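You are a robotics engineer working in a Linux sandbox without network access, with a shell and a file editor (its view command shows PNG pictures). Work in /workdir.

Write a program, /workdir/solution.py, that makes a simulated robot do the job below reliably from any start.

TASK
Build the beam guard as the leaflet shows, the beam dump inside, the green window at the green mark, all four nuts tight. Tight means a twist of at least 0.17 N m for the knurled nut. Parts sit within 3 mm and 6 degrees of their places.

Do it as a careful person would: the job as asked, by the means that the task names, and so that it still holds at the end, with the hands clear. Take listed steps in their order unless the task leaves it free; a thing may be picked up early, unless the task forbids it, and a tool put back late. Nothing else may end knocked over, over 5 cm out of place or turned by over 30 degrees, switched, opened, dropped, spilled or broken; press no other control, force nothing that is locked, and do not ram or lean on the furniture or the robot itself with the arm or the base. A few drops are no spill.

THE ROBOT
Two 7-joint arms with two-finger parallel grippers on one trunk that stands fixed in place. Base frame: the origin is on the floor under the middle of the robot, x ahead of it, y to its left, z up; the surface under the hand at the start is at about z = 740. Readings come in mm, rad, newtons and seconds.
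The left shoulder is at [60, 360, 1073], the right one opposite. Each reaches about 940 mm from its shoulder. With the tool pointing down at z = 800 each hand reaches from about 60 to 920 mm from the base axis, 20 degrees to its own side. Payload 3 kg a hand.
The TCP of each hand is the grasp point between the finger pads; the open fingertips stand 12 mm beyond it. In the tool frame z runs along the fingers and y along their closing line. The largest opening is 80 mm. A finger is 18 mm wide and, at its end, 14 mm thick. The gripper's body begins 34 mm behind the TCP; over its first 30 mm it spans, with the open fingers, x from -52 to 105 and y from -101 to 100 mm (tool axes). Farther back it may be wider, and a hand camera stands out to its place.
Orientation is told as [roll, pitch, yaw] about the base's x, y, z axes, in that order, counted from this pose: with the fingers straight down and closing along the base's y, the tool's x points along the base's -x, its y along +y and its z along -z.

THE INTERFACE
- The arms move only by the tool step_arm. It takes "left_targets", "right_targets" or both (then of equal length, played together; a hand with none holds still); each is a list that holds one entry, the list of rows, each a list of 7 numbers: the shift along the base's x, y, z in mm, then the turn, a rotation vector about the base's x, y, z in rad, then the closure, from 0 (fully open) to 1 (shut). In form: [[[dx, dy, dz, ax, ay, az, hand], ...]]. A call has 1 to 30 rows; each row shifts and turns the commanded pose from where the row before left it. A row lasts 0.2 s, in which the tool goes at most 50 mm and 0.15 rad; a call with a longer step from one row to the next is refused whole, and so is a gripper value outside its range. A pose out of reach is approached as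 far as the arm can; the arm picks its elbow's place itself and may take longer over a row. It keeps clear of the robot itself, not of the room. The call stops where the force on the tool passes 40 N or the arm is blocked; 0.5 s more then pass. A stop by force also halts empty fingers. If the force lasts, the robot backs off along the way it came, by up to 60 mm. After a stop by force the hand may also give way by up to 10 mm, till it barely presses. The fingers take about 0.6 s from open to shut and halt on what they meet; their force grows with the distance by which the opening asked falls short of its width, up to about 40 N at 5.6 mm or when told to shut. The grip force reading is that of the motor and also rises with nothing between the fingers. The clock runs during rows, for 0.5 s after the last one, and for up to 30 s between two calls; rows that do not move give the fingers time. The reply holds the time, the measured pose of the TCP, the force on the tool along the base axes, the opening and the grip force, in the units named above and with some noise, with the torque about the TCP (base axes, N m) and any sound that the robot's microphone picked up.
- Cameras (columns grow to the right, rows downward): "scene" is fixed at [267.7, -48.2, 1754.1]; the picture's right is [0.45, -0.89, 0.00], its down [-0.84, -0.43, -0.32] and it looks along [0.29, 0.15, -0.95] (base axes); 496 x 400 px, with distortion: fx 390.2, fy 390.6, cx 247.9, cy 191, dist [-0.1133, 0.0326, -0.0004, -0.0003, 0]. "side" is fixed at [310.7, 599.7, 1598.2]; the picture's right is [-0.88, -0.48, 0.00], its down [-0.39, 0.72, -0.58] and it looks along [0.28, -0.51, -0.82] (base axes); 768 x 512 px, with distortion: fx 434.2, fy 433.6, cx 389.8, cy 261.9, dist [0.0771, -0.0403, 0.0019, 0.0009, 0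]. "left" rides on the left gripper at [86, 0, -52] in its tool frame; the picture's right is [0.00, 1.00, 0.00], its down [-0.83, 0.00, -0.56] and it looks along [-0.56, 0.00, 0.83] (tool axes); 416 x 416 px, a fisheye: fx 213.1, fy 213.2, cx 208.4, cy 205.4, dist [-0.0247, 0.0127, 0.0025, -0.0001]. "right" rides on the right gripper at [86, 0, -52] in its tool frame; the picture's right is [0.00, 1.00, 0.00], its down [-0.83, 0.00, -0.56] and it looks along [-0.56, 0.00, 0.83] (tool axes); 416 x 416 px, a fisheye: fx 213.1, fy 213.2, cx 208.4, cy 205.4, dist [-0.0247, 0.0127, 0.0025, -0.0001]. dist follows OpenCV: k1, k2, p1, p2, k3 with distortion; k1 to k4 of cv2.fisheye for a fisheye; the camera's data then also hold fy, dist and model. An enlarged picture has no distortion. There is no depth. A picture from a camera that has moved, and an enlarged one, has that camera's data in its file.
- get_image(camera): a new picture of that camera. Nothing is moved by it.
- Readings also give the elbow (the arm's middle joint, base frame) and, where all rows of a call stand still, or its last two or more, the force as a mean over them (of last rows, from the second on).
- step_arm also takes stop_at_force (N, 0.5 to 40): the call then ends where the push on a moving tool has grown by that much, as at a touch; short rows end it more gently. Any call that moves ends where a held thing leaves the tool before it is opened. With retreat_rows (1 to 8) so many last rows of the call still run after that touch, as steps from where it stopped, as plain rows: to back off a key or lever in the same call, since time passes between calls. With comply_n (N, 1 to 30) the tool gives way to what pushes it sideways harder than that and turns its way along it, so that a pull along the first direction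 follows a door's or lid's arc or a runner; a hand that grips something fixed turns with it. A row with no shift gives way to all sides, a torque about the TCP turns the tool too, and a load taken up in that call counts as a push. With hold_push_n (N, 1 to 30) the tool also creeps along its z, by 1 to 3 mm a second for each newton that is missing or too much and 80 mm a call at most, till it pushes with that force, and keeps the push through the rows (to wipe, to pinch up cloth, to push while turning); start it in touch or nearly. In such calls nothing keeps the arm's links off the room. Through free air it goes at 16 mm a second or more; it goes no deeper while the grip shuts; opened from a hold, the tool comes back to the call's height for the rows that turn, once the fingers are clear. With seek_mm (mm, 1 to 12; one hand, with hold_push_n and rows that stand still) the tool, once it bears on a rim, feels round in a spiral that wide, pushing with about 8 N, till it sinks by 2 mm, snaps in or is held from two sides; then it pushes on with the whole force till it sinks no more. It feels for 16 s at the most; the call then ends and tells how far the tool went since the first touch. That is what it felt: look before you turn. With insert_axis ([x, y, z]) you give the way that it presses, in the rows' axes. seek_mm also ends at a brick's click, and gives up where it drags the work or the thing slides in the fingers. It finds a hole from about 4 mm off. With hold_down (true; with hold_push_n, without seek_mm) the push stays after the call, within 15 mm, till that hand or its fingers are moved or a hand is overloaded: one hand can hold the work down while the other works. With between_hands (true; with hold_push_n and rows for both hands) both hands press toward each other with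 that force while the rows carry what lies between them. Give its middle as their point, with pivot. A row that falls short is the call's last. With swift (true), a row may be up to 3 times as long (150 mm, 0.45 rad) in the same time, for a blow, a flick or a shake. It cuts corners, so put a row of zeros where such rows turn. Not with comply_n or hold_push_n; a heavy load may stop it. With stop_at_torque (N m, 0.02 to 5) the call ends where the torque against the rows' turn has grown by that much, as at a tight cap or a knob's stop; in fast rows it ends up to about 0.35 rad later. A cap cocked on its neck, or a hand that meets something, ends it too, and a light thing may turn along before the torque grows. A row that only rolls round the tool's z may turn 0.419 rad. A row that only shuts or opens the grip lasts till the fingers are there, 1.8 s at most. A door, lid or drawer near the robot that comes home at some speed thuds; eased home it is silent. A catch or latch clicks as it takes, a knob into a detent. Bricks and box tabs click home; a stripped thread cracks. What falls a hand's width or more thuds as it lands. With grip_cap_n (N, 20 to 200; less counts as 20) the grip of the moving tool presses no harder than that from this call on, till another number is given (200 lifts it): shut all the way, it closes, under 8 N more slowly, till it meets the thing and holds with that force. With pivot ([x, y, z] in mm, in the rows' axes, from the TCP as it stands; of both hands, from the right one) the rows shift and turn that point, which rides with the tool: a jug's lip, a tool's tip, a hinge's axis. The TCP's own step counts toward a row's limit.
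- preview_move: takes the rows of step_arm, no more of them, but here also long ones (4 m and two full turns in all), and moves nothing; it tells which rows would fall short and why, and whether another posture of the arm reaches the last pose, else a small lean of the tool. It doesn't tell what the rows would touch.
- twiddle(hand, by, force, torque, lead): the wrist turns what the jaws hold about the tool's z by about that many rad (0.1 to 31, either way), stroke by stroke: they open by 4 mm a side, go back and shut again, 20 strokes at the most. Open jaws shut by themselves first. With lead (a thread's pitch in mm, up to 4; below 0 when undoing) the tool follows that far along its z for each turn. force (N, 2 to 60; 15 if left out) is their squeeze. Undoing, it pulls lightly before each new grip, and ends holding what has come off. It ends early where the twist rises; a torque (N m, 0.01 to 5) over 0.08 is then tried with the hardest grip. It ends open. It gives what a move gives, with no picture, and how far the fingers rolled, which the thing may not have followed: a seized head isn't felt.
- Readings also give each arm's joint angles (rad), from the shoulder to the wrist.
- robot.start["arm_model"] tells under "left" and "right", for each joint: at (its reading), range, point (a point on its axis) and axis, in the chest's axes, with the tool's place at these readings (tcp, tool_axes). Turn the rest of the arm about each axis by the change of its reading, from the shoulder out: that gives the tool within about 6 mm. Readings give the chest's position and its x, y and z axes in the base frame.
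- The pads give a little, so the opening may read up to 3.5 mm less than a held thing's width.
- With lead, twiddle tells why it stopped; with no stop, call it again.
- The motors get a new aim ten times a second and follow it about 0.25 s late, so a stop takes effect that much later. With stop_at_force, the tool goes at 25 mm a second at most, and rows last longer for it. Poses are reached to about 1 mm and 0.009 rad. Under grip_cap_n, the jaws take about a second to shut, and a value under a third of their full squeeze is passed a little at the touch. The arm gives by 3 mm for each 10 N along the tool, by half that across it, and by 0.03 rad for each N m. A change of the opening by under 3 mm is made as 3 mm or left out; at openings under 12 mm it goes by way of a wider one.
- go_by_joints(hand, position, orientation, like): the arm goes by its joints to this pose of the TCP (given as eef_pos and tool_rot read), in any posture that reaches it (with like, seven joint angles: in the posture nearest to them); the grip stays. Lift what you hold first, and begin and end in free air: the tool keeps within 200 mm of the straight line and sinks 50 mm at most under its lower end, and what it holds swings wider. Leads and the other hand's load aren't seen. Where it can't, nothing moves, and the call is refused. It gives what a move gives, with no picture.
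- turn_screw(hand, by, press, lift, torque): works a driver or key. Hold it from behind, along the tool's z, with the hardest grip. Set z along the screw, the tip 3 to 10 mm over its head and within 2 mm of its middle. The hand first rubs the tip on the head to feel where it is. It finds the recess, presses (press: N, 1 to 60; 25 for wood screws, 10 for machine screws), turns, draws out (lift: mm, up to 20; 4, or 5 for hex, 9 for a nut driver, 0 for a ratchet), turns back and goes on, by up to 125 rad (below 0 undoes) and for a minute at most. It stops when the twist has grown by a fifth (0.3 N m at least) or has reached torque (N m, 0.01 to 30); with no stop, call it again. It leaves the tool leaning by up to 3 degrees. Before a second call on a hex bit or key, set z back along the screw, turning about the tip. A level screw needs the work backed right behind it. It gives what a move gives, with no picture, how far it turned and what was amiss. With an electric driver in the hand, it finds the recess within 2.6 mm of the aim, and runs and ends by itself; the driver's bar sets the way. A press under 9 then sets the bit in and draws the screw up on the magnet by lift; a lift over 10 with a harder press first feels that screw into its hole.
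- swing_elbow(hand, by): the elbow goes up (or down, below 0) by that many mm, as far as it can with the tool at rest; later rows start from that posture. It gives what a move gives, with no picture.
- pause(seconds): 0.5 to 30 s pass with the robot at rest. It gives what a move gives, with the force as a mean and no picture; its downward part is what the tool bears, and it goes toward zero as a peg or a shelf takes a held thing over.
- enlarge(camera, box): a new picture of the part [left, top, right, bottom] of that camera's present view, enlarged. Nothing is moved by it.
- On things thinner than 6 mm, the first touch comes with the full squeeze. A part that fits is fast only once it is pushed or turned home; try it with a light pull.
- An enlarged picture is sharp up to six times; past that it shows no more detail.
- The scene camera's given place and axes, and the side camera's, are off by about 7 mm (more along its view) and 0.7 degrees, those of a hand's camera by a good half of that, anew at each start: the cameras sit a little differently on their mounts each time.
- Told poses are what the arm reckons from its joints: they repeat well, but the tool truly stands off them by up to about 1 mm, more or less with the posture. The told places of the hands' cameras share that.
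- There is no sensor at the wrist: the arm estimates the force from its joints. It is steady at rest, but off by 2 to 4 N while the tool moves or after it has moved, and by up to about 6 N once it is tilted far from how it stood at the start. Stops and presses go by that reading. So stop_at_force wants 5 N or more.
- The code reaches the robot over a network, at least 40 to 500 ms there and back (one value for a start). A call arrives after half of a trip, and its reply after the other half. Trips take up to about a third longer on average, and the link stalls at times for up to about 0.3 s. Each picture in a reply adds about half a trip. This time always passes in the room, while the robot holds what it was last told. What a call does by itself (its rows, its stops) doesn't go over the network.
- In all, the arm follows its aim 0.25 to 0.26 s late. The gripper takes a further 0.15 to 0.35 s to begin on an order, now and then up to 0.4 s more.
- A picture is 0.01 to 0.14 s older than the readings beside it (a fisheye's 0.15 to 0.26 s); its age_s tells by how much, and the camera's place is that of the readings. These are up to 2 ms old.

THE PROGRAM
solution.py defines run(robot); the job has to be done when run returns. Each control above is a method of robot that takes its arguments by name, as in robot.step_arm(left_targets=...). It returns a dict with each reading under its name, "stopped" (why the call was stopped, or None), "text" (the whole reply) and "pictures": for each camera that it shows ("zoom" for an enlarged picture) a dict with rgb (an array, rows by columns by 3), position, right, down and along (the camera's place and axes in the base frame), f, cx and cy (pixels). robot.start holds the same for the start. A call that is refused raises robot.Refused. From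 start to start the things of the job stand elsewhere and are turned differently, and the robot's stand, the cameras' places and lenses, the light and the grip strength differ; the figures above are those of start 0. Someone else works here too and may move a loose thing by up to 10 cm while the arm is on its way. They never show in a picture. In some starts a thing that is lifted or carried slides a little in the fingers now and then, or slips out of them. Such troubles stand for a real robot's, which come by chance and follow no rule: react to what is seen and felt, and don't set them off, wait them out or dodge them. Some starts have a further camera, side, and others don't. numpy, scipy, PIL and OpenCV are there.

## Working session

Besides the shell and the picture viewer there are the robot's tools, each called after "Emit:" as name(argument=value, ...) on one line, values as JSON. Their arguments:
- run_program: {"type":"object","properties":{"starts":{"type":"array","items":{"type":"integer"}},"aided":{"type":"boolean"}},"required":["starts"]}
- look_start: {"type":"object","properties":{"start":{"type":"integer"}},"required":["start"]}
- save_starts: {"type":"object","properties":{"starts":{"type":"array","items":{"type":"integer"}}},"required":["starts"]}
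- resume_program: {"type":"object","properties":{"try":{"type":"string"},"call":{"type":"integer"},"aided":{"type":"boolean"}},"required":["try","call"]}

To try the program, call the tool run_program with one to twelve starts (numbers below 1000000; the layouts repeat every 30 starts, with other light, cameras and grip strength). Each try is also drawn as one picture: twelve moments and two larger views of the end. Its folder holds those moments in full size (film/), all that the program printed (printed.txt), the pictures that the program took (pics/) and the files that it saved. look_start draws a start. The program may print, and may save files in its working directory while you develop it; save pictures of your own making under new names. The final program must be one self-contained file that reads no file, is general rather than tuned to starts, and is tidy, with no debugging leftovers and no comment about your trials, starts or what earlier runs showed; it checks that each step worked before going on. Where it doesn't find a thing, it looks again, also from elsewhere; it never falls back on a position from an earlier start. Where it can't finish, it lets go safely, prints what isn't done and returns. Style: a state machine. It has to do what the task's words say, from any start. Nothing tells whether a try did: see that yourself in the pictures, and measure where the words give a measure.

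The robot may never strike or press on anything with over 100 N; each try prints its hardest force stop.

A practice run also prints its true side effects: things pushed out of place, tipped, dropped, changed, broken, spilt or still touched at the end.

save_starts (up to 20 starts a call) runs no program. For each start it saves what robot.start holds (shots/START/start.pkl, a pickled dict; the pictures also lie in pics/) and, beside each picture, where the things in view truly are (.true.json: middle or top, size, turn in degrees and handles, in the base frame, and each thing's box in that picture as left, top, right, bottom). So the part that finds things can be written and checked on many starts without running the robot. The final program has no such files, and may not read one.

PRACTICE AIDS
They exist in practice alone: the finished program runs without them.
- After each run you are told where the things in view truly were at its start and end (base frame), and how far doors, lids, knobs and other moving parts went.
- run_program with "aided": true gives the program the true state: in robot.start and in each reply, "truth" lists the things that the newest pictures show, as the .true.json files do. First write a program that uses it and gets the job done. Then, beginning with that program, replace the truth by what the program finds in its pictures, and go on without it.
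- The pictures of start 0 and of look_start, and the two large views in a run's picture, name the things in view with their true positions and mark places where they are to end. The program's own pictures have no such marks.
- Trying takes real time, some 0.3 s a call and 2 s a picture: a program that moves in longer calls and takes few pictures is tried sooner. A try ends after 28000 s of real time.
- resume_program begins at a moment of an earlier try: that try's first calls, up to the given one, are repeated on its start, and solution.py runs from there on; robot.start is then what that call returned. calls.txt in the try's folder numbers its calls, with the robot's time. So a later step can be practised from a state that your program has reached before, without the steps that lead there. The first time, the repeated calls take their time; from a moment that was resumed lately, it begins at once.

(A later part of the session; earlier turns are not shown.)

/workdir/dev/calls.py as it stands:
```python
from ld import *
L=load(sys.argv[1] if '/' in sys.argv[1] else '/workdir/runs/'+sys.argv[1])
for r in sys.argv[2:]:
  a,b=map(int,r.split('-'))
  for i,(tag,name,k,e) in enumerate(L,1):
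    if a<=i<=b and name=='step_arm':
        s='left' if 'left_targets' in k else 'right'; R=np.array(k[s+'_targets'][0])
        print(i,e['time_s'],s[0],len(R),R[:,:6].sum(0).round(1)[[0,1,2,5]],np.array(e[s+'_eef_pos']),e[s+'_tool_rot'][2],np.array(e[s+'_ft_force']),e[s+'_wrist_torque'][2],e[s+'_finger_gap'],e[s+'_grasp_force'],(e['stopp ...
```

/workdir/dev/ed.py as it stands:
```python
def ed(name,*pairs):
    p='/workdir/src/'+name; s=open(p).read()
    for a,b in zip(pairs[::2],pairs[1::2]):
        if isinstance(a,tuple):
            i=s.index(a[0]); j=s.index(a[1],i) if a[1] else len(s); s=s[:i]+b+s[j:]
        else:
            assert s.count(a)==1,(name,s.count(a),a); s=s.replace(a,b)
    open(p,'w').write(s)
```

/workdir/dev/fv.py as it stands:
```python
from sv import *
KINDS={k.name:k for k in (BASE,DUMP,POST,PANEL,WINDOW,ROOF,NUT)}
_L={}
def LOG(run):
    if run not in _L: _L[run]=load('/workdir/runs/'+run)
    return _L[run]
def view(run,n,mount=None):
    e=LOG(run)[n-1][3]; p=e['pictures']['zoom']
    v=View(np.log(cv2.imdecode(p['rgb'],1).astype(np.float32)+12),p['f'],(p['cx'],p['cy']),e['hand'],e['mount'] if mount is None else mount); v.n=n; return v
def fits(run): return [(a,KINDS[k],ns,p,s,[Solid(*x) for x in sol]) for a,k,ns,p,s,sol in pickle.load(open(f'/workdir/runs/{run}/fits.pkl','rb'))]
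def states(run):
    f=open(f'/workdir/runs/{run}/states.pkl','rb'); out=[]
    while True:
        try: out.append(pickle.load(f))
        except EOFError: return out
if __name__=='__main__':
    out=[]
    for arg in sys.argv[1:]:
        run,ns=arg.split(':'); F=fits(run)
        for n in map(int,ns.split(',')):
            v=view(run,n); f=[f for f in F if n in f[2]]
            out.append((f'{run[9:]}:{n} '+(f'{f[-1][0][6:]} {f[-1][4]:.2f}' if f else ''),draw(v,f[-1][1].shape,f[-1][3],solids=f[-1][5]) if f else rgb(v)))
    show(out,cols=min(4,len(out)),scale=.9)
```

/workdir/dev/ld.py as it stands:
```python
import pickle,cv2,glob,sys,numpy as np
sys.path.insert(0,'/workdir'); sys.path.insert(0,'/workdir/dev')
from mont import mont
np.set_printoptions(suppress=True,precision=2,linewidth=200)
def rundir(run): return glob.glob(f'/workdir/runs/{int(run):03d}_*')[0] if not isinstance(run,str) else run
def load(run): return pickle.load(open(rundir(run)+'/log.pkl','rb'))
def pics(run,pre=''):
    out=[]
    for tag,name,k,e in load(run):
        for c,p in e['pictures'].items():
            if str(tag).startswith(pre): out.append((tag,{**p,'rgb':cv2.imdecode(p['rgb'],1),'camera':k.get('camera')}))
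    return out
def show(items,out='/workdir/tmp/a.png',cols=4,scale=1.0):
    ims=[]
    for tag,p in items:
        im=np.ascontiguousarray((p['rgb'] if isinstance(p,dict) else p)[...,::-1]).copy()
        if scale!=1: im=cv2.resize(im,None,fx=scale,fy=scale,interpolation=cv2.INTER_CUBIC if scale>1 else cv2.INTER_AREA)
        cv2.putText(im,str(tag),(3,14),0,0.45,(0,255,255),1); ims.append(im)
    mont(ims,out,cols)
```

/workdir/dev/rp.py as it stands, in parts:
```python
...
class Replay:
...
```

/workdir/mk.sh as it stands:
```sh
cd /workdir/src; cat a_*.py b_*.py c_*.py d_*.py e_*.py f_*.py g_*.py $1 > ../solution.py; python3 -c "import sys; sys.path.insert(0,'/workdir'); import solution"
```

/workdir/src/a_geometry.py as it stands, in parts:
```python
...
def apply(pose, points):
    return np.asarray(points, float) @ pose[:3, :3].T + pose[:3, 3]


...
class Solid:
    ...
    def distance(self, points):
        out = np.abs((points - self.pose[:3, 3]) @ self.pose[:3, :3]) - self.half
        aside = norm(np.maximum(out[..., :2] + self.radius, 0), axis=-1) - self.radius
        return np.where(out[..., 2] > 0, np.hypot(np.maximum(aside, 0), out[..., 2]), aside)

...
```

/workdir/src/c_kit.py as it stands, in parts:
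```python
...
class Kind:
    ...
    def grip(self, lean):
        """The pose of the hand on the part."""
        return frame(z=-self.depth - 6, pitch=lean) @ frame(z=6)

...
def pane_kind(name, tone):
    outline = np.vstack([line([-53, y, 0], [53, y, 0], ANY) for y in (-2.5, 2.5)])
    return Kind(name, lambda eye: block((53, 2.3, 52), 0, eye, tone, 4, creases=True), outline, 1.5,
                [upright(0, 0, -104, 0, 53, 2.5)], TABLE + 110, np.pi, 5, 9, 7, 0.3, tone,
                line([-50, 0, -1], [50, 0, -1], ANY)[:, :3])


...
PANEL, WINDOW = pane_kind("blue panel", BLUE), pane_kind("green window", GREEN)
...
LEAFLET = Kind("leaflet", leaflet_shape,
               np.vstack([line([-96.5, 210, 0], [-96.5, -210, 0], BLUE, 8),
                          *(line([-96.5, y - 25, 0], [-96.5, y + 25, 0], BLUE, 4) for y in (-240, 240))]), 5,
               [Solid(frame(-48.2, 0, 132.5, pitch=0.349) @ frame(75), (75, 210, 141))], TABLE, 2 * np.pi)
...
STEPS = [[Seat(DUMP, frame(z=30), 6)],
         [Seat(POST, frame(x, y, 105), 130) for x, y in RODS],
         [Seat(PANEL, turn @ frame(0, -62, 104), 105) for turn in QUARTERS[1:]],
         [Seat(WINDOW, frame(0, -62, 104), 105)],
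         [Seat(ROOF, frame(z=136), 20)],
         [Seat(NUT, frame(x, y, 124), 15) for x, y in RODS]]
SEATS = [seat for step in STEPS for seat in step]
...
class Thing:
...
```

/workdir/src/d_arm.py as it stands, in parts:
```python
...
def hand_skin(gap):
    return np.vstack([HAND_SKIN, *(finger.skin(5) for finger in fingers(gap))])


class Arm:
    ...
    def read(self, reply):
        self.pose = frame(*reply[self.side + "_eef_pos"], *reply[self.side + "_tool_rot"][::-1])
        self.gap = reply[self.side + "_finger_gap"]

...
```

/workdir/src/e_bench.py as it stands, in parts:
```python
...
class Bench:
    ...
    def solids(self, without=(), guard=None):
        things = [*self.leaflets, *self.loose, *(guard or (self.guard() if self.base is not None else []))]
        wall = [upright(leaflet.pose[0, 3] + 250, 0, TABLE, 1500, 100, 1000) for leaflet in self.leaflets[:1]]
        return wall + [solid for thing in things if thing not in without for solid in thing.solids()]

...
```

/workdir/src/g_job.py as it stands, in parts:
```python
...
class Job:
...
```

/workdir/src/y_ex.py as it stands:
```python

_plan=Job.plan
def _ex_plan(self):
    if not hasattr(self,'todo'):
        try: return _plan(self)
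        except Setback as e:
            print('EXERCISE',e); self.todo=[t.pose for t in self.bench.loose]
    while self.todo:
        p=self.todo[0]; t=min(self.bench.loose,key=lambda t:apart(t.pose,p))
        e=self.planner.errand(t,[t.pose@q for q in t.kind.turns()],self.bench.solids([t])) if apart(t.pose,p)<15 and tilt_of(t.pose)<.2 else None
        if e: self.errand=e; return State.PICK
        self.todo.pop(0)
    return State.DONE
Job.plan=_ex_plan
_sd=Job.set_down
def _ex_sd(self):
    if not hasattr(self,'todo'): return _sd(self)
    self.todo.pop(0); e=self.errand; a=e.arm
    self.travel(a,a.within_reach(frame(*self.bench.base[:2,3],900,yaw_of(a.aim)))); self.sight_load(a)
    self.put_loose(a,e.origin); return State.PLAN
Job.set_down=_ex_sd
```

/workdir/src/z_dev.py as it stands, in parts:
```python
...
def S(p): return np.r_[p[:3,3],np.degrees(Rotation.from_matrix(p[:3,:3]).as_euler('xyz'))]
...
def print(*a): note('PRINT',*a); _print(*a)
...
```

Emit:
run_program(starts=[1,2,5,6])

```text
start 1: the program ran to its end; ended at 600 s after 403 calls; force stops 0; side effects: none; picture: runs/016_start1/film.png
truly, at the start (base frame, mm): guard base middle [506.0, -127.0, 809.0], turned -91.0 degrees; beam dump middle [631.0, 82.0, 758.0], turned 163.0 degrees; guard panel middle [632.0, -300.0, 798.0], turned -89.0 degrees; guard panel middle [506.0, -303.0, 798.0], turned -89.0 degrees; guard panel middle [590.0, -301.0, 798.0], turned -89.0 degrees; laser window middle [548.0, -302.0, 798.0], turned -89.0 degrees; slotted post middle [414.0, -382.0, 795.0], turned -10.0 degrees; slotted post middle [477.0, -458.0, 795.0], turned 121.0 degrees; slotted post middle [440.0, -285.0, 795.0], turned 16.0 degrees; slotted post middle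 [659.0, 4.0, 795.0], turned -173.0 degrees; guard roof middle [427.0, 93.0, 755.0], turned -52.0 degrees; knurled nut middle [381.0, -61.0, 747.0], turned -158.0 degrees; knurled nut middle [316.0, -58.0, 747.0], turned 151.0 degrees; knurled nut middle [288.0, -169.0, 747.0], turned 169.0 degrees; knurled nut middle [361.0, -312.0, 755.0], turned -9.0 degrees; panel rack middle [569.0, -302.0, 753.0], turned -89.0 degrees
truly, at the end (base frame, mm): guard base middle [506.0, -127.0, 809.0], turned -91.0 degrees; beam dump middle [506.0, -127.0, 766.0], turned 102.0 degrees; guard panel middle [632.0, -300.0, 798.0], turned -89.0 degrees; guard panel middle [506.0, -303.0, 798.0], turned -89.0 degrees; guard panel middle [590.0, -301.0, 798.0], turned -89.0 degrees; laser window middle [548.0, -302.0, 798.0], turned -89.0 degrees; slotted post middle [569.0, -65.0, 804.0], turned -91.0 degrees; slotted post middle [567.0, -190.0, 804.0], turned -1.0 degrees; slotted post middle [443.0, -188.0, 804.0], turned -91.0 degrees; slotted post middle [445.0, -63.0, 804.0], turned 89.0 degrees; guard roof middle [427.0, 93.0, 755.0], turned -52.0 degrees; knurled nut middle [381.0, 113.0, 752.0], turned -81.0 degrees; knurled nut middle [315.0, -58.0, 747.0], turned 151.0 degrees; knurled nut middle [290.0, -169.0, 747.0], turned 169.0 degrees; knurled nut middle [362.0, -312.0, 755.0], turned -13.0 degrees; vee block middle [463.0, -577.0, 762.0], turned 0.0 degrees
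SET_DOWN: the right arm was held up (stopped in row 13 (right hand): the held thing left the tool; the commanded pose is now the measured one)
EXERCISE no blue panel is to be had
Not done: blue panel not fitted, blue panel not fitted, blue panel not fitted, green window not fitted, roof not fitted, nut not fitted, nut not fitted, nut not fitted, nut not fitted

start 2: the program ran to its end; ended at 494 s after 332 calls; force stops 0; side effects: none; picture: runs/016_start2/film.png
truly, at the start (base frame, mm): guard base middle [546.0, 67.0, 809.0], turned -86.0 degrees; beam dump middle [596.0, 378.0, 758.0], turned 13.0 degrees; guard panel middle [617.0, -178.0, 798.0], turned -93.0 degrees; guard panel middle [491.0, -172.0, 798.0], turned -93.0 degrees; guard panel middle [575.0, -176.0, 798.0], turned -93.0 degrees; laser window middle [533.0, -174.0, 798.0], turned -93.0 degrees; slotted post middle [340.0, 47.0, 795.0], turned -19.0 degrees; slotted post middle [430.0, -171.0, 795.0], turned -29.0 degrees; slotted post middle [380.0, -51.0, 795.0], turned -3.0 degrees; slotted post middle [663.0, 276.0, 795.0], turned -102.0 degrees; guard roof middle [446.0, 297.0, 755.0], turned 91.0 degrees; knurled nut middle [426.0, 160.0, 751.0], turned -168.0 degrees; knurled nut middle [412.0, 91.0, 755.0], turned -90.0 degrees; knurled nut middle [412.0, 49.0, 755.0], turned -90.0 degrees; knurled nut middle [412.0, 7.0, 755.0], turned -90.0 degrees; panel rack middle [554.0, -175.0, 753.0], turned -93.0 degrees
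truly, at the end (base frame, mm): guard base middle [546.0, 67.0, 809.0], turned -86.0 degrees; beam dump middle [546.0, 67.0, 766.0], turned -149.0 degrees; guard panel middle [617.0, -178.0, 798.0], turned -93.0 degrees; guard panel middle [491.0, -172.0, 798.0], turned -93.0 degrees; guard panel middle [575.0, -176.0, 798.0], turned -93.0 degrees; laser window middle [533.0, -174.0, 798.0], turned -93.0 degrees; slotted post middle [489.0, 1.0, 804.0], turned -86.0 degrees; slotted post middle [613.0, 9.0, 804.0], turned -86.0 degrees; slotted post middle [480.0, 124.0, 804.0], turned -87.0 degrees; slotted post middle [604.0, 133.0, 804.0], turned -176.0 degrees; guard roof middle [445.0, 298.0, 755.0], turned 92.0 degrees; knurled nut middle [426.0, 159.0, 750.0], turned -169.0 degrees; knurled nut middle [360.0, -290.0, 747.0], turned -119.0 degrees; knurled nut middle [413.0, 47.0, 755.0], turned -90.0 degrees; knurled nut middle [413.0, 6.0, 755.0], turned -90.0 degrees; spacer sleeve middle [390.0, -520.0, 761.0], turned -90.0 degrees
EXERCISE no blue panel is to be had
Not done: blue panel not fitted, blue panel not fitted, blue panel not fitted, green window not fitted, roof not fitted, nut not fitted, nut not fitted, nut not fitted, nut not fitted

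start 5: the program ran to its end; ended at 609 s after 393 calls; force stops 0; side effects: none; picture: runs/016_start5/film.png
truly, at the start (base frame, mm): guard base middle [616.0, -64.0, 809.0], turned -93.0 degrees; beam dump middle [701.0, 108.0, 758.0], turned 129.0 degrees; guard panel middle [702.0, -280.0, 798.0], turned -102.0 degrees; guard panel middle [578.0, -254.0, 798.0], turned -102.0 degrees; guard panel middle [661.0, -272.0, 798.0], turned -102.0 degrees; laser window middle [619.0, -263.0, 798.0], turned -102.0 degrees; slotted post middle [502.0, -412.0, 795.0], turned -85.0 degrees; slotted post middle [796.0, -371.0, 795.0], turned -75.0 degrees; slotted post middle [443.0, -293.0, 795.0], turned 157.0 degrees; slotted post middle [704.0, 189.0, 795.0], turned -120.0 degrees; guard roof middle [548.0, 159.0, 755.0], turned 86.0 degrees; knurled nut middle [461.0, 20.0, 755.0], turned 107.0 degrees; knurled nut middle [381.0, -181.0, 747.0], turned 52.0 degrees; knurled nut middle [440.0, -50.0, 755.0], turned 38.0 degrees; knurled nut middle [473.0, -165.0, 747.0], turned -69.0 degrees; end stop middle [617.0, -480.0, 767.0], turned 0.0 degrees
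truly, at the end (base frame, mm): guard base middle [616.0, -64.0, 809.0], turned -93.0 degrees; beam dump middle [615.0, -64.0, 766.0], turned -99.0 degrees; guard panel middle [702.0, -280.0, 798.0], turned -102.0 degrees; guard panel middle [611.0, -127.0, 806.0], turned 177.0 degrees; guard panel middle [661.0, -272.0, 798.0], turned -102.0 degrees; laser window middle [619.0, -263.0, 798.0], turned -102.0 degrees; slotted post middle [551.0, -123.0, 804.0], turned 177.0 degrees; slotted post middle [681.0, -6.0, 804.0], turned -94.0 degrees; slotted post middle [674.0, -130.0, 804.0], turned 177.0 degrees; slotted post middle [558.0, 1.0, 804.0], turned 177.0 degrees; guard roof middle [549.0, 160.0, 755.0], turned 86.0 degrees; knurled nut middle [461.0, 20.0, 755.0], turned 107.0 degrees; knurled nut middle [381.0, -182.0, 747.0], turned 35.0 degrees; knurled nut middle [433.0, -52.0, 751.0], turned 45.0 degrees; knurled nut middle [472.0, -165.0, 747.0], turned -70.0 degrees; spacer sleeve middle [440.0, -630.0, 761.0], turned -90.0 degrees
EXERCISE no blue panel is to be had
Not done: blue panel not fitted, blue panel not fitted, green window not fitted, roof not fitted, nut not fitted, nut not fitted, nut not fitted, nut not fitted

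start 6: the program ran to its end; ended at 616 s after 352 calls; force stops 0; side effects: none; picture: runs/016_start6/film.png
truly, at the start (base frame, mm): guard base middle [615.0, 62.0, 809.0], turned 9.0 degrees; beam dump middle [616.0, 215.0, 758.0], turned -137.0 degrees; guard panel middle [696.0, -145.0, 798.0], turned -99.0 degrees; guard panel middle [571.0, -127.0, 798.0], turned -99.0 degrees; guard panel middle [654.0, -139.0, 798.0], turned -99.0 degrees; laser window middle [613.0, -133.0, 798.0], turned -99.0 degrees; slotted post middle [595.0, -258.0, 795.0], turned -123.0 degrees; slotted post middle [433.0, -142.0, 795.0], turned 0.0 degrees; slotted post middle [397.0, -57.0, 795.0], turned 75.0 degrees; slotted post middle [716.0, 230.0, 795.0], turned 54.0 degrees; guard roof middle [463.0, 367.0, 755.0], turned 104.0 degrees; knurled nut middle [434.0, 187.0, 747.0], turned -91.0 degrees; knurled nut middle [470.0, 8.0, 755.0], turned -98.0 degrees; knurled nut middle [433.0, 104.0, 747.0], turned 25.0 degrees; knurled nut middle [458.0, -75.0, 755.0], turned -98.0 degrees; end stop middle [617.0, -330.0, 767.0], turned 0.0 degrees
truly, at the end (base frame, mm): guard base middle [615.0, 62.0, 809.0], turned 9.0 degrees; beam dump middle [615.0, 62.0, 766.0], turned -83.0 degrees; guard panel middle [696.0, -145.0, 798.0], turned -99.0 degrees; guard panel middle [571.0, -127.0, 798.0], turned -99.0 degrees; guard panel middle [654.0, -139.0, 798.0], turned -99.0 degrees; laser window middle [613.0, -133.0, 798.0], turned -99.0 degrees; slotted post middle [686.0, 11.0, 804.0], turned -171.0 degrees; slotted post middle [667.0, 133.0, 804.0], turned 9.0 degrees; slotted post middle [545.0, 114.0, 804.0], turned -171.0 degrees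; slotted post middle [564.0, -9.0, 804.0], turned -171.0 degrees; guard roof middle [464.0, 368.0, 755.0], turned 104.0 degrees; knurled nut middle [434.0, 188.0, 747.0], turned -90.0 degrees; knurled nut middle [470.0, 8.0, 755.0], turned -99.0 degrees; knurled nut middle [432.0, 105.0, 747.0], turned 25.0 degrees; knurled nut middle [458.0, -75.0, 755.0], turned -99.0 degrees; spacer sleeve middle [440.0, -520.0, 761.0], turned -90.0 degrees
INSERT: the left arm was held up (stopped in row 28 (left hand): the held thing left the tool; the commanded pose is now the measured one)
EXERCISE no blue panel is to be had
Not done: blue panel not fitted, blue panel not fitted, blue panel not fitted, green window not fitted, roof not fitted, nut not fitted, nut not fitted, nut not fitted, nut not fitted
```

```bash
cd /workdir/runs; for s in 1 6; do echo "--- $s"; grep -v "   base \|lower\|loose" 016_start$s/notes.txt | cut -c1-170 | head -60; done
```

```text
--- 1
0 0 == SURVEY
31 34    mount left [ 0.28  2.97 -3.93 -0.24  0.1  -0.39] [ 505.31 -126.27  754.     -0.      0.    -90.73]
42 55    mount right [ 1.17 -3.04 -6.06 -0.19 -0.2  -0.02] [ 505.38 -126.6   754.     -0.      0.    -90.91]
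42 55    parts post[659   5 850   0] post[ 476 -457  850    0] post[ 440 -285  849    0] post[ 414 -383  847    0] anel[ 633 -300  848    0] anel[ 590 -300  849    0] ane
42 55 == PICK nut right [381.21 -60.2  753.61   0.    -0.    -0.  ] -> [380. 240. 757.   0.   0. 150.] strain 3.9
57 91 == SET_DOWN
59 96 STOP stopped in row 13 (right hand): the held thing left the tool; the commanded pose is now the measured one
59 96 SOUND heard: thud
59 96 PRINT SET_DOWN: the right arm was held up (stopped in row 13 (right hand): the held thing left the tool; the commanded pose is now the measured one)
59 96 == RECOVER
63 105 == SURVEY
83 117    parts post[659   4 850   0] post[ 441 -284  849    0] post[ 476 -456  851    0] post[ 414 -381  849    0] anel[ 632 -299  849    0] anel[ 590 -301  849    0] an
83 117 == PICK beam dump left [631.44  81.74 776.76   0.    -0.   -30.  ] -> [ 505.49 -126.09  783.84   -0.     -0.    -90.89] strain 11.3
101 164 == INSERT
105 168    load dump 0.79 [ 0.78  0.06 11.63  0.02 -0.01  0.07]
113 180 == CHECK
119 185    seat dump 0.93 [ 0.1   0.18 30.34 -0.    0.   -0.  ]
119 185 == PICK post right [ 476.41 -456.29  851.06   -0.     -0.    120.6 ] -> [ 566.71 -189.    858.9     0.      0.     -0.77] strain 4.5
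137 213 == INSERT
142 219    load post 0.92 [-0.33  0.07  7.27 -0.03 -0.09  0.17]
150 237 == CHECK
156 241    seat post 0.88 [ 62.26  62.62 105.07   0.    -0.    89.53]
156 241 == PICK post left [658.93   4.4  850.42   0.    -0.     6.1 ] -> [444.26 -63.46 858.87  -0.     0.   -90.94] strain 4.5
172 267 == INSERT
177 272    load post 0.92 [ 0.67  0.04  7.28  0.22 -0.04 -0.07]
187 292 == CHECK
193 296    seat post 0.90 [-62.41 -62.14 105.95   0.    -0.    -0.43]
193 296 == PICK post right [ 413.68 -381.45  849.2     0.     -0.     80.5 ] -> [568.61 -64.75 858.23   0.     0.    -0.73] strain 5.2
209 320 == INSERT
214 325    load post 0.95 [ 0.17  0.12  8.24 -0.24 -0.13  0.14]
222 343 == CHECK
228 347    seat post 0.87 [-62.17  61.98 105.11  -0.    -0.    89.59]
228 347 == PICK post right [ 440.8  -284.12  849.36    0.     -0.    105.66] -> [ 442.23 -187.59  859.41    0.      0.     -0.86] strain 6.0
243 367 == INSERT
248 372    load post 0.99 [-1.4   0.14  8.93 -0.23 -0.16 -0.24]
256 390 == CHECK
262 393    seat post 0.93 [ 61.94 -62.19 105.86   0.     0.    90.2 ]
262 393 PRINT EXERCISE no blue panel is to be had
262 393 == PICK roof right [426.89  93.14 770.47   0.    -0.   127.89] -> [426.89  93.14 770.47   0.    -0.   127.89] strain 13.3
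276 414 == SET_DOWN
279 418    load roof 0.67 [ 0.81  0.07  9.66 -0.02  0.65 -0.02]
281 420    load roof 0.61 [ 0.76  0.07  9.66 -0.07  0.42  0.03]
288 432 == PICK nut right [380.74 113.35 759.75  -0.    -0.     0.  ] -> [380.74 113.35 759.75  -0.    -0.     0.  ] strain 19.3
304 454 == SET_DOWN
307 458    load nut 0.83 [ 0.22  0.07 -2.18  0.23  0.75  0.04]
309 461    load nut 0.80 [ 0.4   0.02 -2.32  0.26  0.94 -0.05]
316 472 == PICK nut left [315.74 -57.45 754.31   0.     0.   -15.  ] -> [315.74 -57.45 754.31   0.     0.   -15.  ] strain 2.1
332 497 == SET_DOWN
335 501    load nut 0.92 [ 1.47  0.15 -4.55 -0.18  1.13 -0.09]
338 504    load nut 0.84 [ 1.71  0.07 -4.63 -0.19  1.39 -0.15]
345 516 == PICK nut left [ 288.7  -168.21  754.18    0.     -0.   -165.  ] -> [ 288.7  -168.21  754.18    0.     -0.   -165.  ] strain 2.9
359 535 == SET_DOWN
362 539    load nut 0.70 [ 1.28  0.33 -2.07  0.13  0.66  0.2 ]
364 541    load nut 0.84 [ 2.02  0.06 -2.81  0.15  0.93  0.19]
372 554 == PICK nut left [ 361.51 -310.81  762.95    0.     -0.   -120.  ] -> [ 361.51 -310.81  762.95    0.     -0.   -120.  ] strain 4.1
388 574 == SET_DOWN
391 578    load nut 0.87 [ 1.49 -0.05 -3.42  0.11  1.72  0.  ]
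394 581    load nut 0.84 [ 1.58 -0.04 -3.37  0.17  2.12 -0.09]
399 590 == RECOVER
403 600 PRINT Not done: blue panel not fitted, blue panel not fitted, blue panel not fitted, green window not fitted, roof not fitted, nut not fitted, nut not fitted, nut
--- 6
0 0 == SURVEY
31 42    mount left [-1.11  1.46 -1.05 -0.42 -0.09 -0.33] [615.42  61.84 754.    -0.    -0.     8.85]
42 67    mount right [-0.75 -2.36  4.56  0.3  -0.13 -0.41] [615.6   62.31 754.    -0.    -0.     8.95]
42 67    parts post[716 230 851   0] post[ 595 -258  850    0] post[397 -56 851   0] post[ 433 -142  852    0] anel[ 571 -126  849    0] anel[ 697 -145  849    0] anel[ 6
42 67 == PICK beam dump left [615.88 215.02 776.47   0.    -0.   -30.  ] -> [615.6   62.31 784.    -0.    -0.    23.95] strain 10.1
60 118 == INSERT
64 122    load dump 0.96 [ 1.25  0.   11.47  0.17  0.1   0.03]
72 137 == CHECK
78 143    seat dump 0.96 [-0.62 -0.16 30.4  -0.    0.   15.  ]
78 143 == PICK post left [ 715.99  230.05  850.92    0.     -0.   -126.22] -> [563.71  -8.96 858.9   -0.    -0.     8.85] strain 4.3
91 166 == INSERT
96 173    load post 0.96 [-0.6  -0.02  8.53  0.11 -0.06 -0.03]
105 195 == CHECK
111 200    seat post 0.95 [-62.3  -62.37 105.59  -0.    -0.     0.06]
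111 200 == PICK post left [ 396.92  -56.44  850.75   -0.     -0.   -104.17] -> [545.31 113.54 858.47  -0.    -0.     8.93] strain 4.5
124 222 == INSERT
129 228    load post 0.96 [0.1  0.03 9.11 0.08 0.15 0.27]
132 238 STOP stopped in row 28 (left hand): the held thing left the tool; the commanded pose is now the measured one
132 238 PRINT INSERT: the left arm was held up (stopped in row 28 (left hand): the held thing left the tool; the commanded pose is now the measured one)
132 238 == RECOVER
137 248 == CHECK
142 254    seat post 0.86 [-62.7   61.85 105.66  -0.    -0.    -0.05]
142 254 == PICK post left [ 432.61 -141.86  852.23   -0.      0.      0.98] -> [668.08 132.57 858.17  -0.    -0.     8.82] strain 4.2
156 276 == INSERT
161 281    load post 0.94 [ 0.71  0.01  8.35  0.2  -0.1  -0.03]
168 301 == CHECK
174 306    seat post 0.85 [ 61.93  61.34 105.61  -0.    -0.     0.02]
174 306 == PICK post right [ 595.11 -258.07  849.73    0.      0.     57.32] -> [686.19  10.68 858.74   0.    -0.     8.86] strain 4.9
190 336 == INSERT
195 341    load post 0.95 [-0.21  0.01  8.15  0.06 -0.13  0.09]
203 362 == CHECK
209 367    seat post 0.85 [ 62.19 -61.74 104.84   0.     0.     0.07]
209 367 PRINT EXERCISE no blue panel is to be had
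209 367 == PICK roof left [ 464.26  366.82  769.23    0.     -0.   -165.67] -> [ 464.26  366.82  769.23    0.     -0.   -165.67] strain 12.8
223 397 == SET_DOWN
226 401    load roof 0.67 [ 0.24  0.34 10.5  -0.12  0.35 -0.14]
228 405    load roof 0.70 [ 0.12  0.36 10.6  -0.19  0.13 -0.14]
237 421 == PICK nut left [432.76 104.44 754.98  -0.    -0.   -30.  ] -> [432.76 104.44 754.98  -0.    -0.   -30.  ] strain 2.2
251 445 == SET_DOWN
254 449    load nut 0.81 [ 0.72 -0.07 -1.37  0.16  0.83  0.05]
256 452    load nut 0.87 [ 0.5  -0.03 -1.26  0.16  1.15  0.11]
265 468 == PICK nut right [469.74   8.62 762.77  -0.     0.    30.  ] -> [469.74   8.62 762.77  -0.     0.    30.  ] strain 9.1
280 495 == SET_DOWN
283 499    load nut 0.80 [-0.68 -0.04 -1.91  0.21  0.7  -0.01]
285 502    load nut 0.80 [-0.78 -0.02 -1.84  0.23  0.75  0.03]
292 515 == PICK nut right [457.42 -74.57 762.76   0.    -0.    90.  ] -> [457.42 -74.57 762.76   0.    -0.    90.  ] strain 4.8
306 536 == SET_DOWN
309 540    load nut 0.77 [ 0.31 -0.04 -1.52 -0.01  0.47  0.  ]
311 543    load nut 0.78 [ 0.27 -0.04 -1.49 -0.03  0.59  0.06]
318 557 == PICK nut left [434.9  186.79 752.77   0.    -0.   -45.  ] -> [434.9  186.79 752.77   0.    -0.   -45.  ] strain 1.9
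334 584 == SET_DOWN
337 588    load nut 0.83 [ 0.76 -0.17 -2.21  0.11  0.98  0.08]
339 591    load nut 0.90 [ 0.9  -0.13 -5.8   0.09  2.08  0.13]
348 608 == RECOVER
352 616 PRINT Not done: blue panel not fitted, blue panel not fitted, blue panel not fitted, green window not fitted, roof not fitted, nut not fitted, nut not fitted, nut
```

```bash
cd /workdir/dev; python3 calls.py 016_start6 130-133; python3 calls.py 016_start1 55-60; cat > st.py <<'E'
from rp import *
def job_at(run,n,state='plan'):
    s=[s for s in states(run) if s['n']==n and s['state']==state][-1]
    j=Job(Replay(run,n)); b=j.bench; B=s['bench']; b.base=B['base']; b.fitted={SEATS[i]:p for i,p in B['fitted']}
    b.loose=[Thing(KINDS[k],p) for k,p in B['loose']]; b.leaflets=[Thing(LEAFLET,p) for p in B['leaflets']]; b.room=np.full((200,300),99.)
    for a,m in zip(j.arms,s['mounts']): a.mount=m; a.calibrated=True; a.read(LOG(run)[n-1][3]); a.aim=a.pose
    return j
E
cat > t19.py <<'E'
from st import *
j=job_at('016_start6',209); b=j.bench; P=j.planner
for t in b.loose:
    if t.kind is PANEL:
        sol=b.solids([t]); h=t.pose@PANEL.grip(0); sk=apply(h,hand_skin(PANEL.opening))
        print(S(t.pose),sorted(round(s.distance(sk).min(),1) for s in sol)[:3])
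for seat in STEPS[2]:
        h=b.base@seat.pose@PANEL.grip(0); sk=apply(h,hand_skin(PANEL.opening)); print(sorted(round(s.distance(sk).min(),1) for s in sol)[:3])
E
python3 t19.py
```

```text
130 230.6 l 2 [ -0.1  -0.4 -15.   -0. ] [545.5 113.5 988.7] 0.148 [-0.6  1.2 -0.2] -0.12 30.0 31.4  
131 232.1 l 3 [-0.   0.  -4.9 -0. ] [545.6 113.4 984.1] 0.148 [-1.5  1.3 -0.1] -0.16 30.0 31.0  
132 238.3 l 30 [ -0.    0.  -88.1  -0. ] [545.1 113.6 903.1] 0.148 [-0.1 -0.7  3.5] 0.19 0.0 21.3 row 28  
133 239.9 l 2 [0. 0. 0. 0.] [545.1 113.5 903.1] 0.148 [ 0.1 -0.5  3.7] 0.19 30.0 0.1  
55 88.7 r 7 [  0.2  -0.2 -18.1   0. ] [381.2 -59.8 755.8] 0.004 [0.1 0.6 0.6] -0.02 39.0 0.1  
56 90.0 r 2 [0. 0. 0. 0.] [381.2 -59.8 755.9] 0.004 [0.  0.6 0.6] -0.01 23.8 30.7  
57 91.4 r 4 [ 0.  0. 30.  0.] [380.9 -60.2 786.1] 0.004 [-0.8  0.3 -2. ] -0.05 23.8 31.9  
58 92.9 r 4 [  0.    0.  131.4  -0. ] [381.7 -59.9 916.9] 0.002 [ 0.2  1.1 -0.4] -0.04 23.8 31.0  
59 96.1 r 21 [ -1.6 299.8   0.1   2.6] [379.4 139.2 917.5] 1.74 [ 0.3  0.5 -0.9] 0.08 0.0 23.8 row 13  thud
60 97.0 l 2 [0. 0. 0. 0.] [ 379.   539.8 1101.2] -0.005 [ 0.2 -1.1  0.2] -0.16 80.0 0.1  Traceback (most recent call last):
  File "/workdir/dev/t19.py", line 2, in <module>
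    j=job_at('016_start6',209); b=j.bench; P=j.planner
  File "/workdir/dev/st.py", line 6, in job_at
    for a,m in zip(j.arms,s['mounts']): a.mount=m; a.calibrated=True; a.read(LOG(run)[n-1][3]); a.aim=a.pose
                                                                      ~~~~~~^^^^^^^^^^^^^^^^^^
  File "<string>", line 36, in read
KeyError: 'left_eef_pos'
```

```bash
cd /workdir/dev; sed -i "s/a.read(LOG(run)\[n-1\]\[3\])/a.read([e[3] for e in LOG(run)[:n] if 'left_eef_pos' in e[3]][-1])/" st.py; python3 t19.py; grep -h "load\|STOP\|== PICK" ../runs/016_start{2,5}/notes.txt | cut -c1-100
```

```text
[ 571.37 -126.49  849.42   -0.     -0.     81.4 ] [np.float64(1.8), np.float64(26.5), np.float64(36.0)]
[ 696.68 -145.11  848.9    -0.      0.     81.27] [np.float64(1.3), np.float64(25.9), np.float64(35.2)]
[ 655.52 -139.64  849.89   -0.     -0.     82.51] [np.float64(2.4), np.float64(3.4), np.float64(27.5)]
[np.float64(6.4), np.float64(9.2), np.float64(25.4)]
[np.float64(6.4), np.float64(9.2), np.float64(25.3)]
[np.float64(6.4), np.float64(9.2), np.float64(25.3)]
42 55 == PICK nut left [ 412.11   90.7   762.49    0.     -0.   -120.  ] -> [ 360. -290.  757.    0.
61 102    load nut 0.69 [-0.7   0.04 -1.9  -0.19  0.21 -0.3 ]
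69 115 == PICK beam dump left [596.17 377.41 776.18  -0.    -0.    75.  ] -> [545.91  66.56 784.    
89 146    load dump 0.93 [ 1.43  0.26 11.43 -0.03 -0.45 -0.11]
103 163 == PICK post left [663.51 276.   851.25  -0.     0.   -12.32] -> [604.57 132.38 858.93  -0. 
121 184    load post 0.94 [-0.41  0.16  8.08  0.02  0.03 -0.13]
135 206 == PICK post right [339.92  46.11 849.74   0.     0.    70.91] -> [488.79   0.61 858.99  -0.
156 236    load post 0.97 [ 0.67  0.07  8.14  0.    0.32 -0.11]
171 259 == PICK post left [379.61 -50.96 850.3    0.     0.    -3.43] -> [480.49 123.85 857.48  -0. 
192 288    load post 0.93 [-0.88  0.2   7.9  -0.13 -0.02  0.15]
207 311 == PICK post left [ 429.35 -171.04  850.89    0.     -0.    -29.43] -> [612.36   8.93 859.19
225 331    load post 0.98 [-0.49  0.18  9.22 -0.2  -0.16  0.09]
241 355 == PICK roof left [446.1  296.34 771.49  -0.    -0.     1.49] -> [446.1  296.34 771.49  -0. 
259 380    load roof 0.72 [ 0.78  0.01  9.64 -0.05  0.82 -0.26]
262 383    load roof 0.74 [ 0.5   0.01  9.81 -0.03  0.44 -0.35]
270 396 == PICK nut right [412.16  48.4  761.55   0.     0.   105.  ] -> [412.16  48.4  761.55   0. 
289 422    load nut 0.71 [ 0.98  0.01 -2.72  0.1   1.01 -0.21]
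292 425    load nut 0.86 [ 1.61  0.01 -2.98  0.21  1.61 -0.24]
299 436 == PICK nut left [ 360. -290.  754.    0.    0.  180.] -> [ 360. -290.  754.    0.    0.  18
317 466    load nut 0.68 [ 2.26 -0.18 -2.26  0.06  0.89 -0.27]
319 470    load nut 0.62 [ 0.01  0.09 -0.85  0.12  0.54 -0.24]
42 60 == PICK beam dump left [ 702.16  109.1   774.95    0.      0.   -135.  ] -> [616.05 -64.07 784
62 112    load dump 0.98 [ 2.03  0.02 11.13  0.15 -0.06 -0.21]
77 132 == PICK post left [705.39 189.84 849.28  -0.     0.   -29.46] -> [557.63   1.42 858.98  -0.  
96 155    load post 0.93 [ 0.66  0.04  7.9   0.08 -0.01  0.27]
110 179 == PICK post right [ 502.13 -412.19  850.63    0.     -0.     95.1 ] -> [ 551.06 -122.31  85
131 212    load post 0.98 [ 0.46 -0.07  8.34  0.04  0.19  0.14]
151 243 == PICK post right [ 443.36 -293.23  848.82   -0.      0.    -23.35] -> [ 675.08 -129.78  85
169 264    load post 0.95 [-0.15 -0.08  8.34  0.06 -0.09  0.07]
183 288 == PICK post right [ 796.98 -371.59  849.6    -0.      0.     14.77] -> [681.34  -6.26 858.0
201 310    load post 0.91 [-0.1  -0.07  8.5   0.21 -0.03  0.29]
215 334 == PICK blue panel right [ 578.77 -254.42  849.62    0.      0.     77.24] -> [ 612.11 -126.
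234 360    load anel 0.80 [1.09 0.09 6.63 0.14 0.19 0.02]
250 384 == PICK roof left [548.66 160.11 770.59  -0.    -0.   -93.75] -> [548.66 160.11 770.59  -0. 
269 414    load roof 0.69 [ 0.38  0.07  9.71  0.09  0.08 -0.01]
271 416    load roof 0.74 [0.51 0.09 9.36 0.15 0.3  0.01]
276 427 == PICK nut left [461.89  19.93 761.87  -0.     0.   -45.  ] -> [461.89  19.93 761.87  -0.  
295 453    load nut 0.89 [ 0.97 -0.12 -2.57 -0.01  1.19  0.03]
297 455    load nut 0.83 [ 1.05 -0.03 -2.6   0.11  1.26  0.06]
305 468 == PICK nut right [ 473.61 -165.12  754.25   -0.     -0.     30.  ] -> [ 473.61 -165.12  754
323 496    load nut 0.77 [ 0.35 -0.16 -2.04 -0.05  0.65  0.02]
325 498    load nut 0.79 [ 0.34 -0.14 -1.98 -0.04  0.66  0.06]
333 512 == PICK nut left [440.93 -50.27 762.22   0.    -0.   -30.  ] -> [440.93 -50.27 762.22   0.  
351 539    load nut 0.79 [ 1.39  0.06 -1.76 -0.12  0.9   0.21]
353 542    load nut 0.82 [ 1.34  0.02 -1.72 -0.11  1.19  0.26]
360 554 == PICK nut left [ 380.7  -181.63  760.13   -0.      0.    180.  ] -> [ 380.7  -181.63  760.
379 582    load nut 0.74 [ 0.81  0.15 -2.56 -0.17  1.38 -0.31]
381 585    load nut 0.65 [-0.39  0.03 -1.91 -0.21  0.87 -0.3 ]
```

```bash
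cd /workdir/dev && python3 - <<'E'
from ed import ed
ed('c_kit.py',"np.pi, 5, 9, 7, 0.3, tone","np.pi, 5, 6.5, 6, 0.3, tone")
E
python3 t19.py | head -3; sh /workdir/mk.sh "y_ex.py z_dev.py"
```

```text
[ 571.37 -126.49  849.42   -0.     -0.     81.4 ] [np.float64(4.4), np.float64(27.5), np.float64(36.7)]
[ 696.68 -145.11  848.9    -0.      0.     81.27] [np.float64(4.0), np.float64(26.9), np.float64(35.9)]
[ 655.52 -139.64  849.89   -0.     -0.     82.51] [np.float64(4.8), np.float64(6.1), np.float64(28.5)]
```

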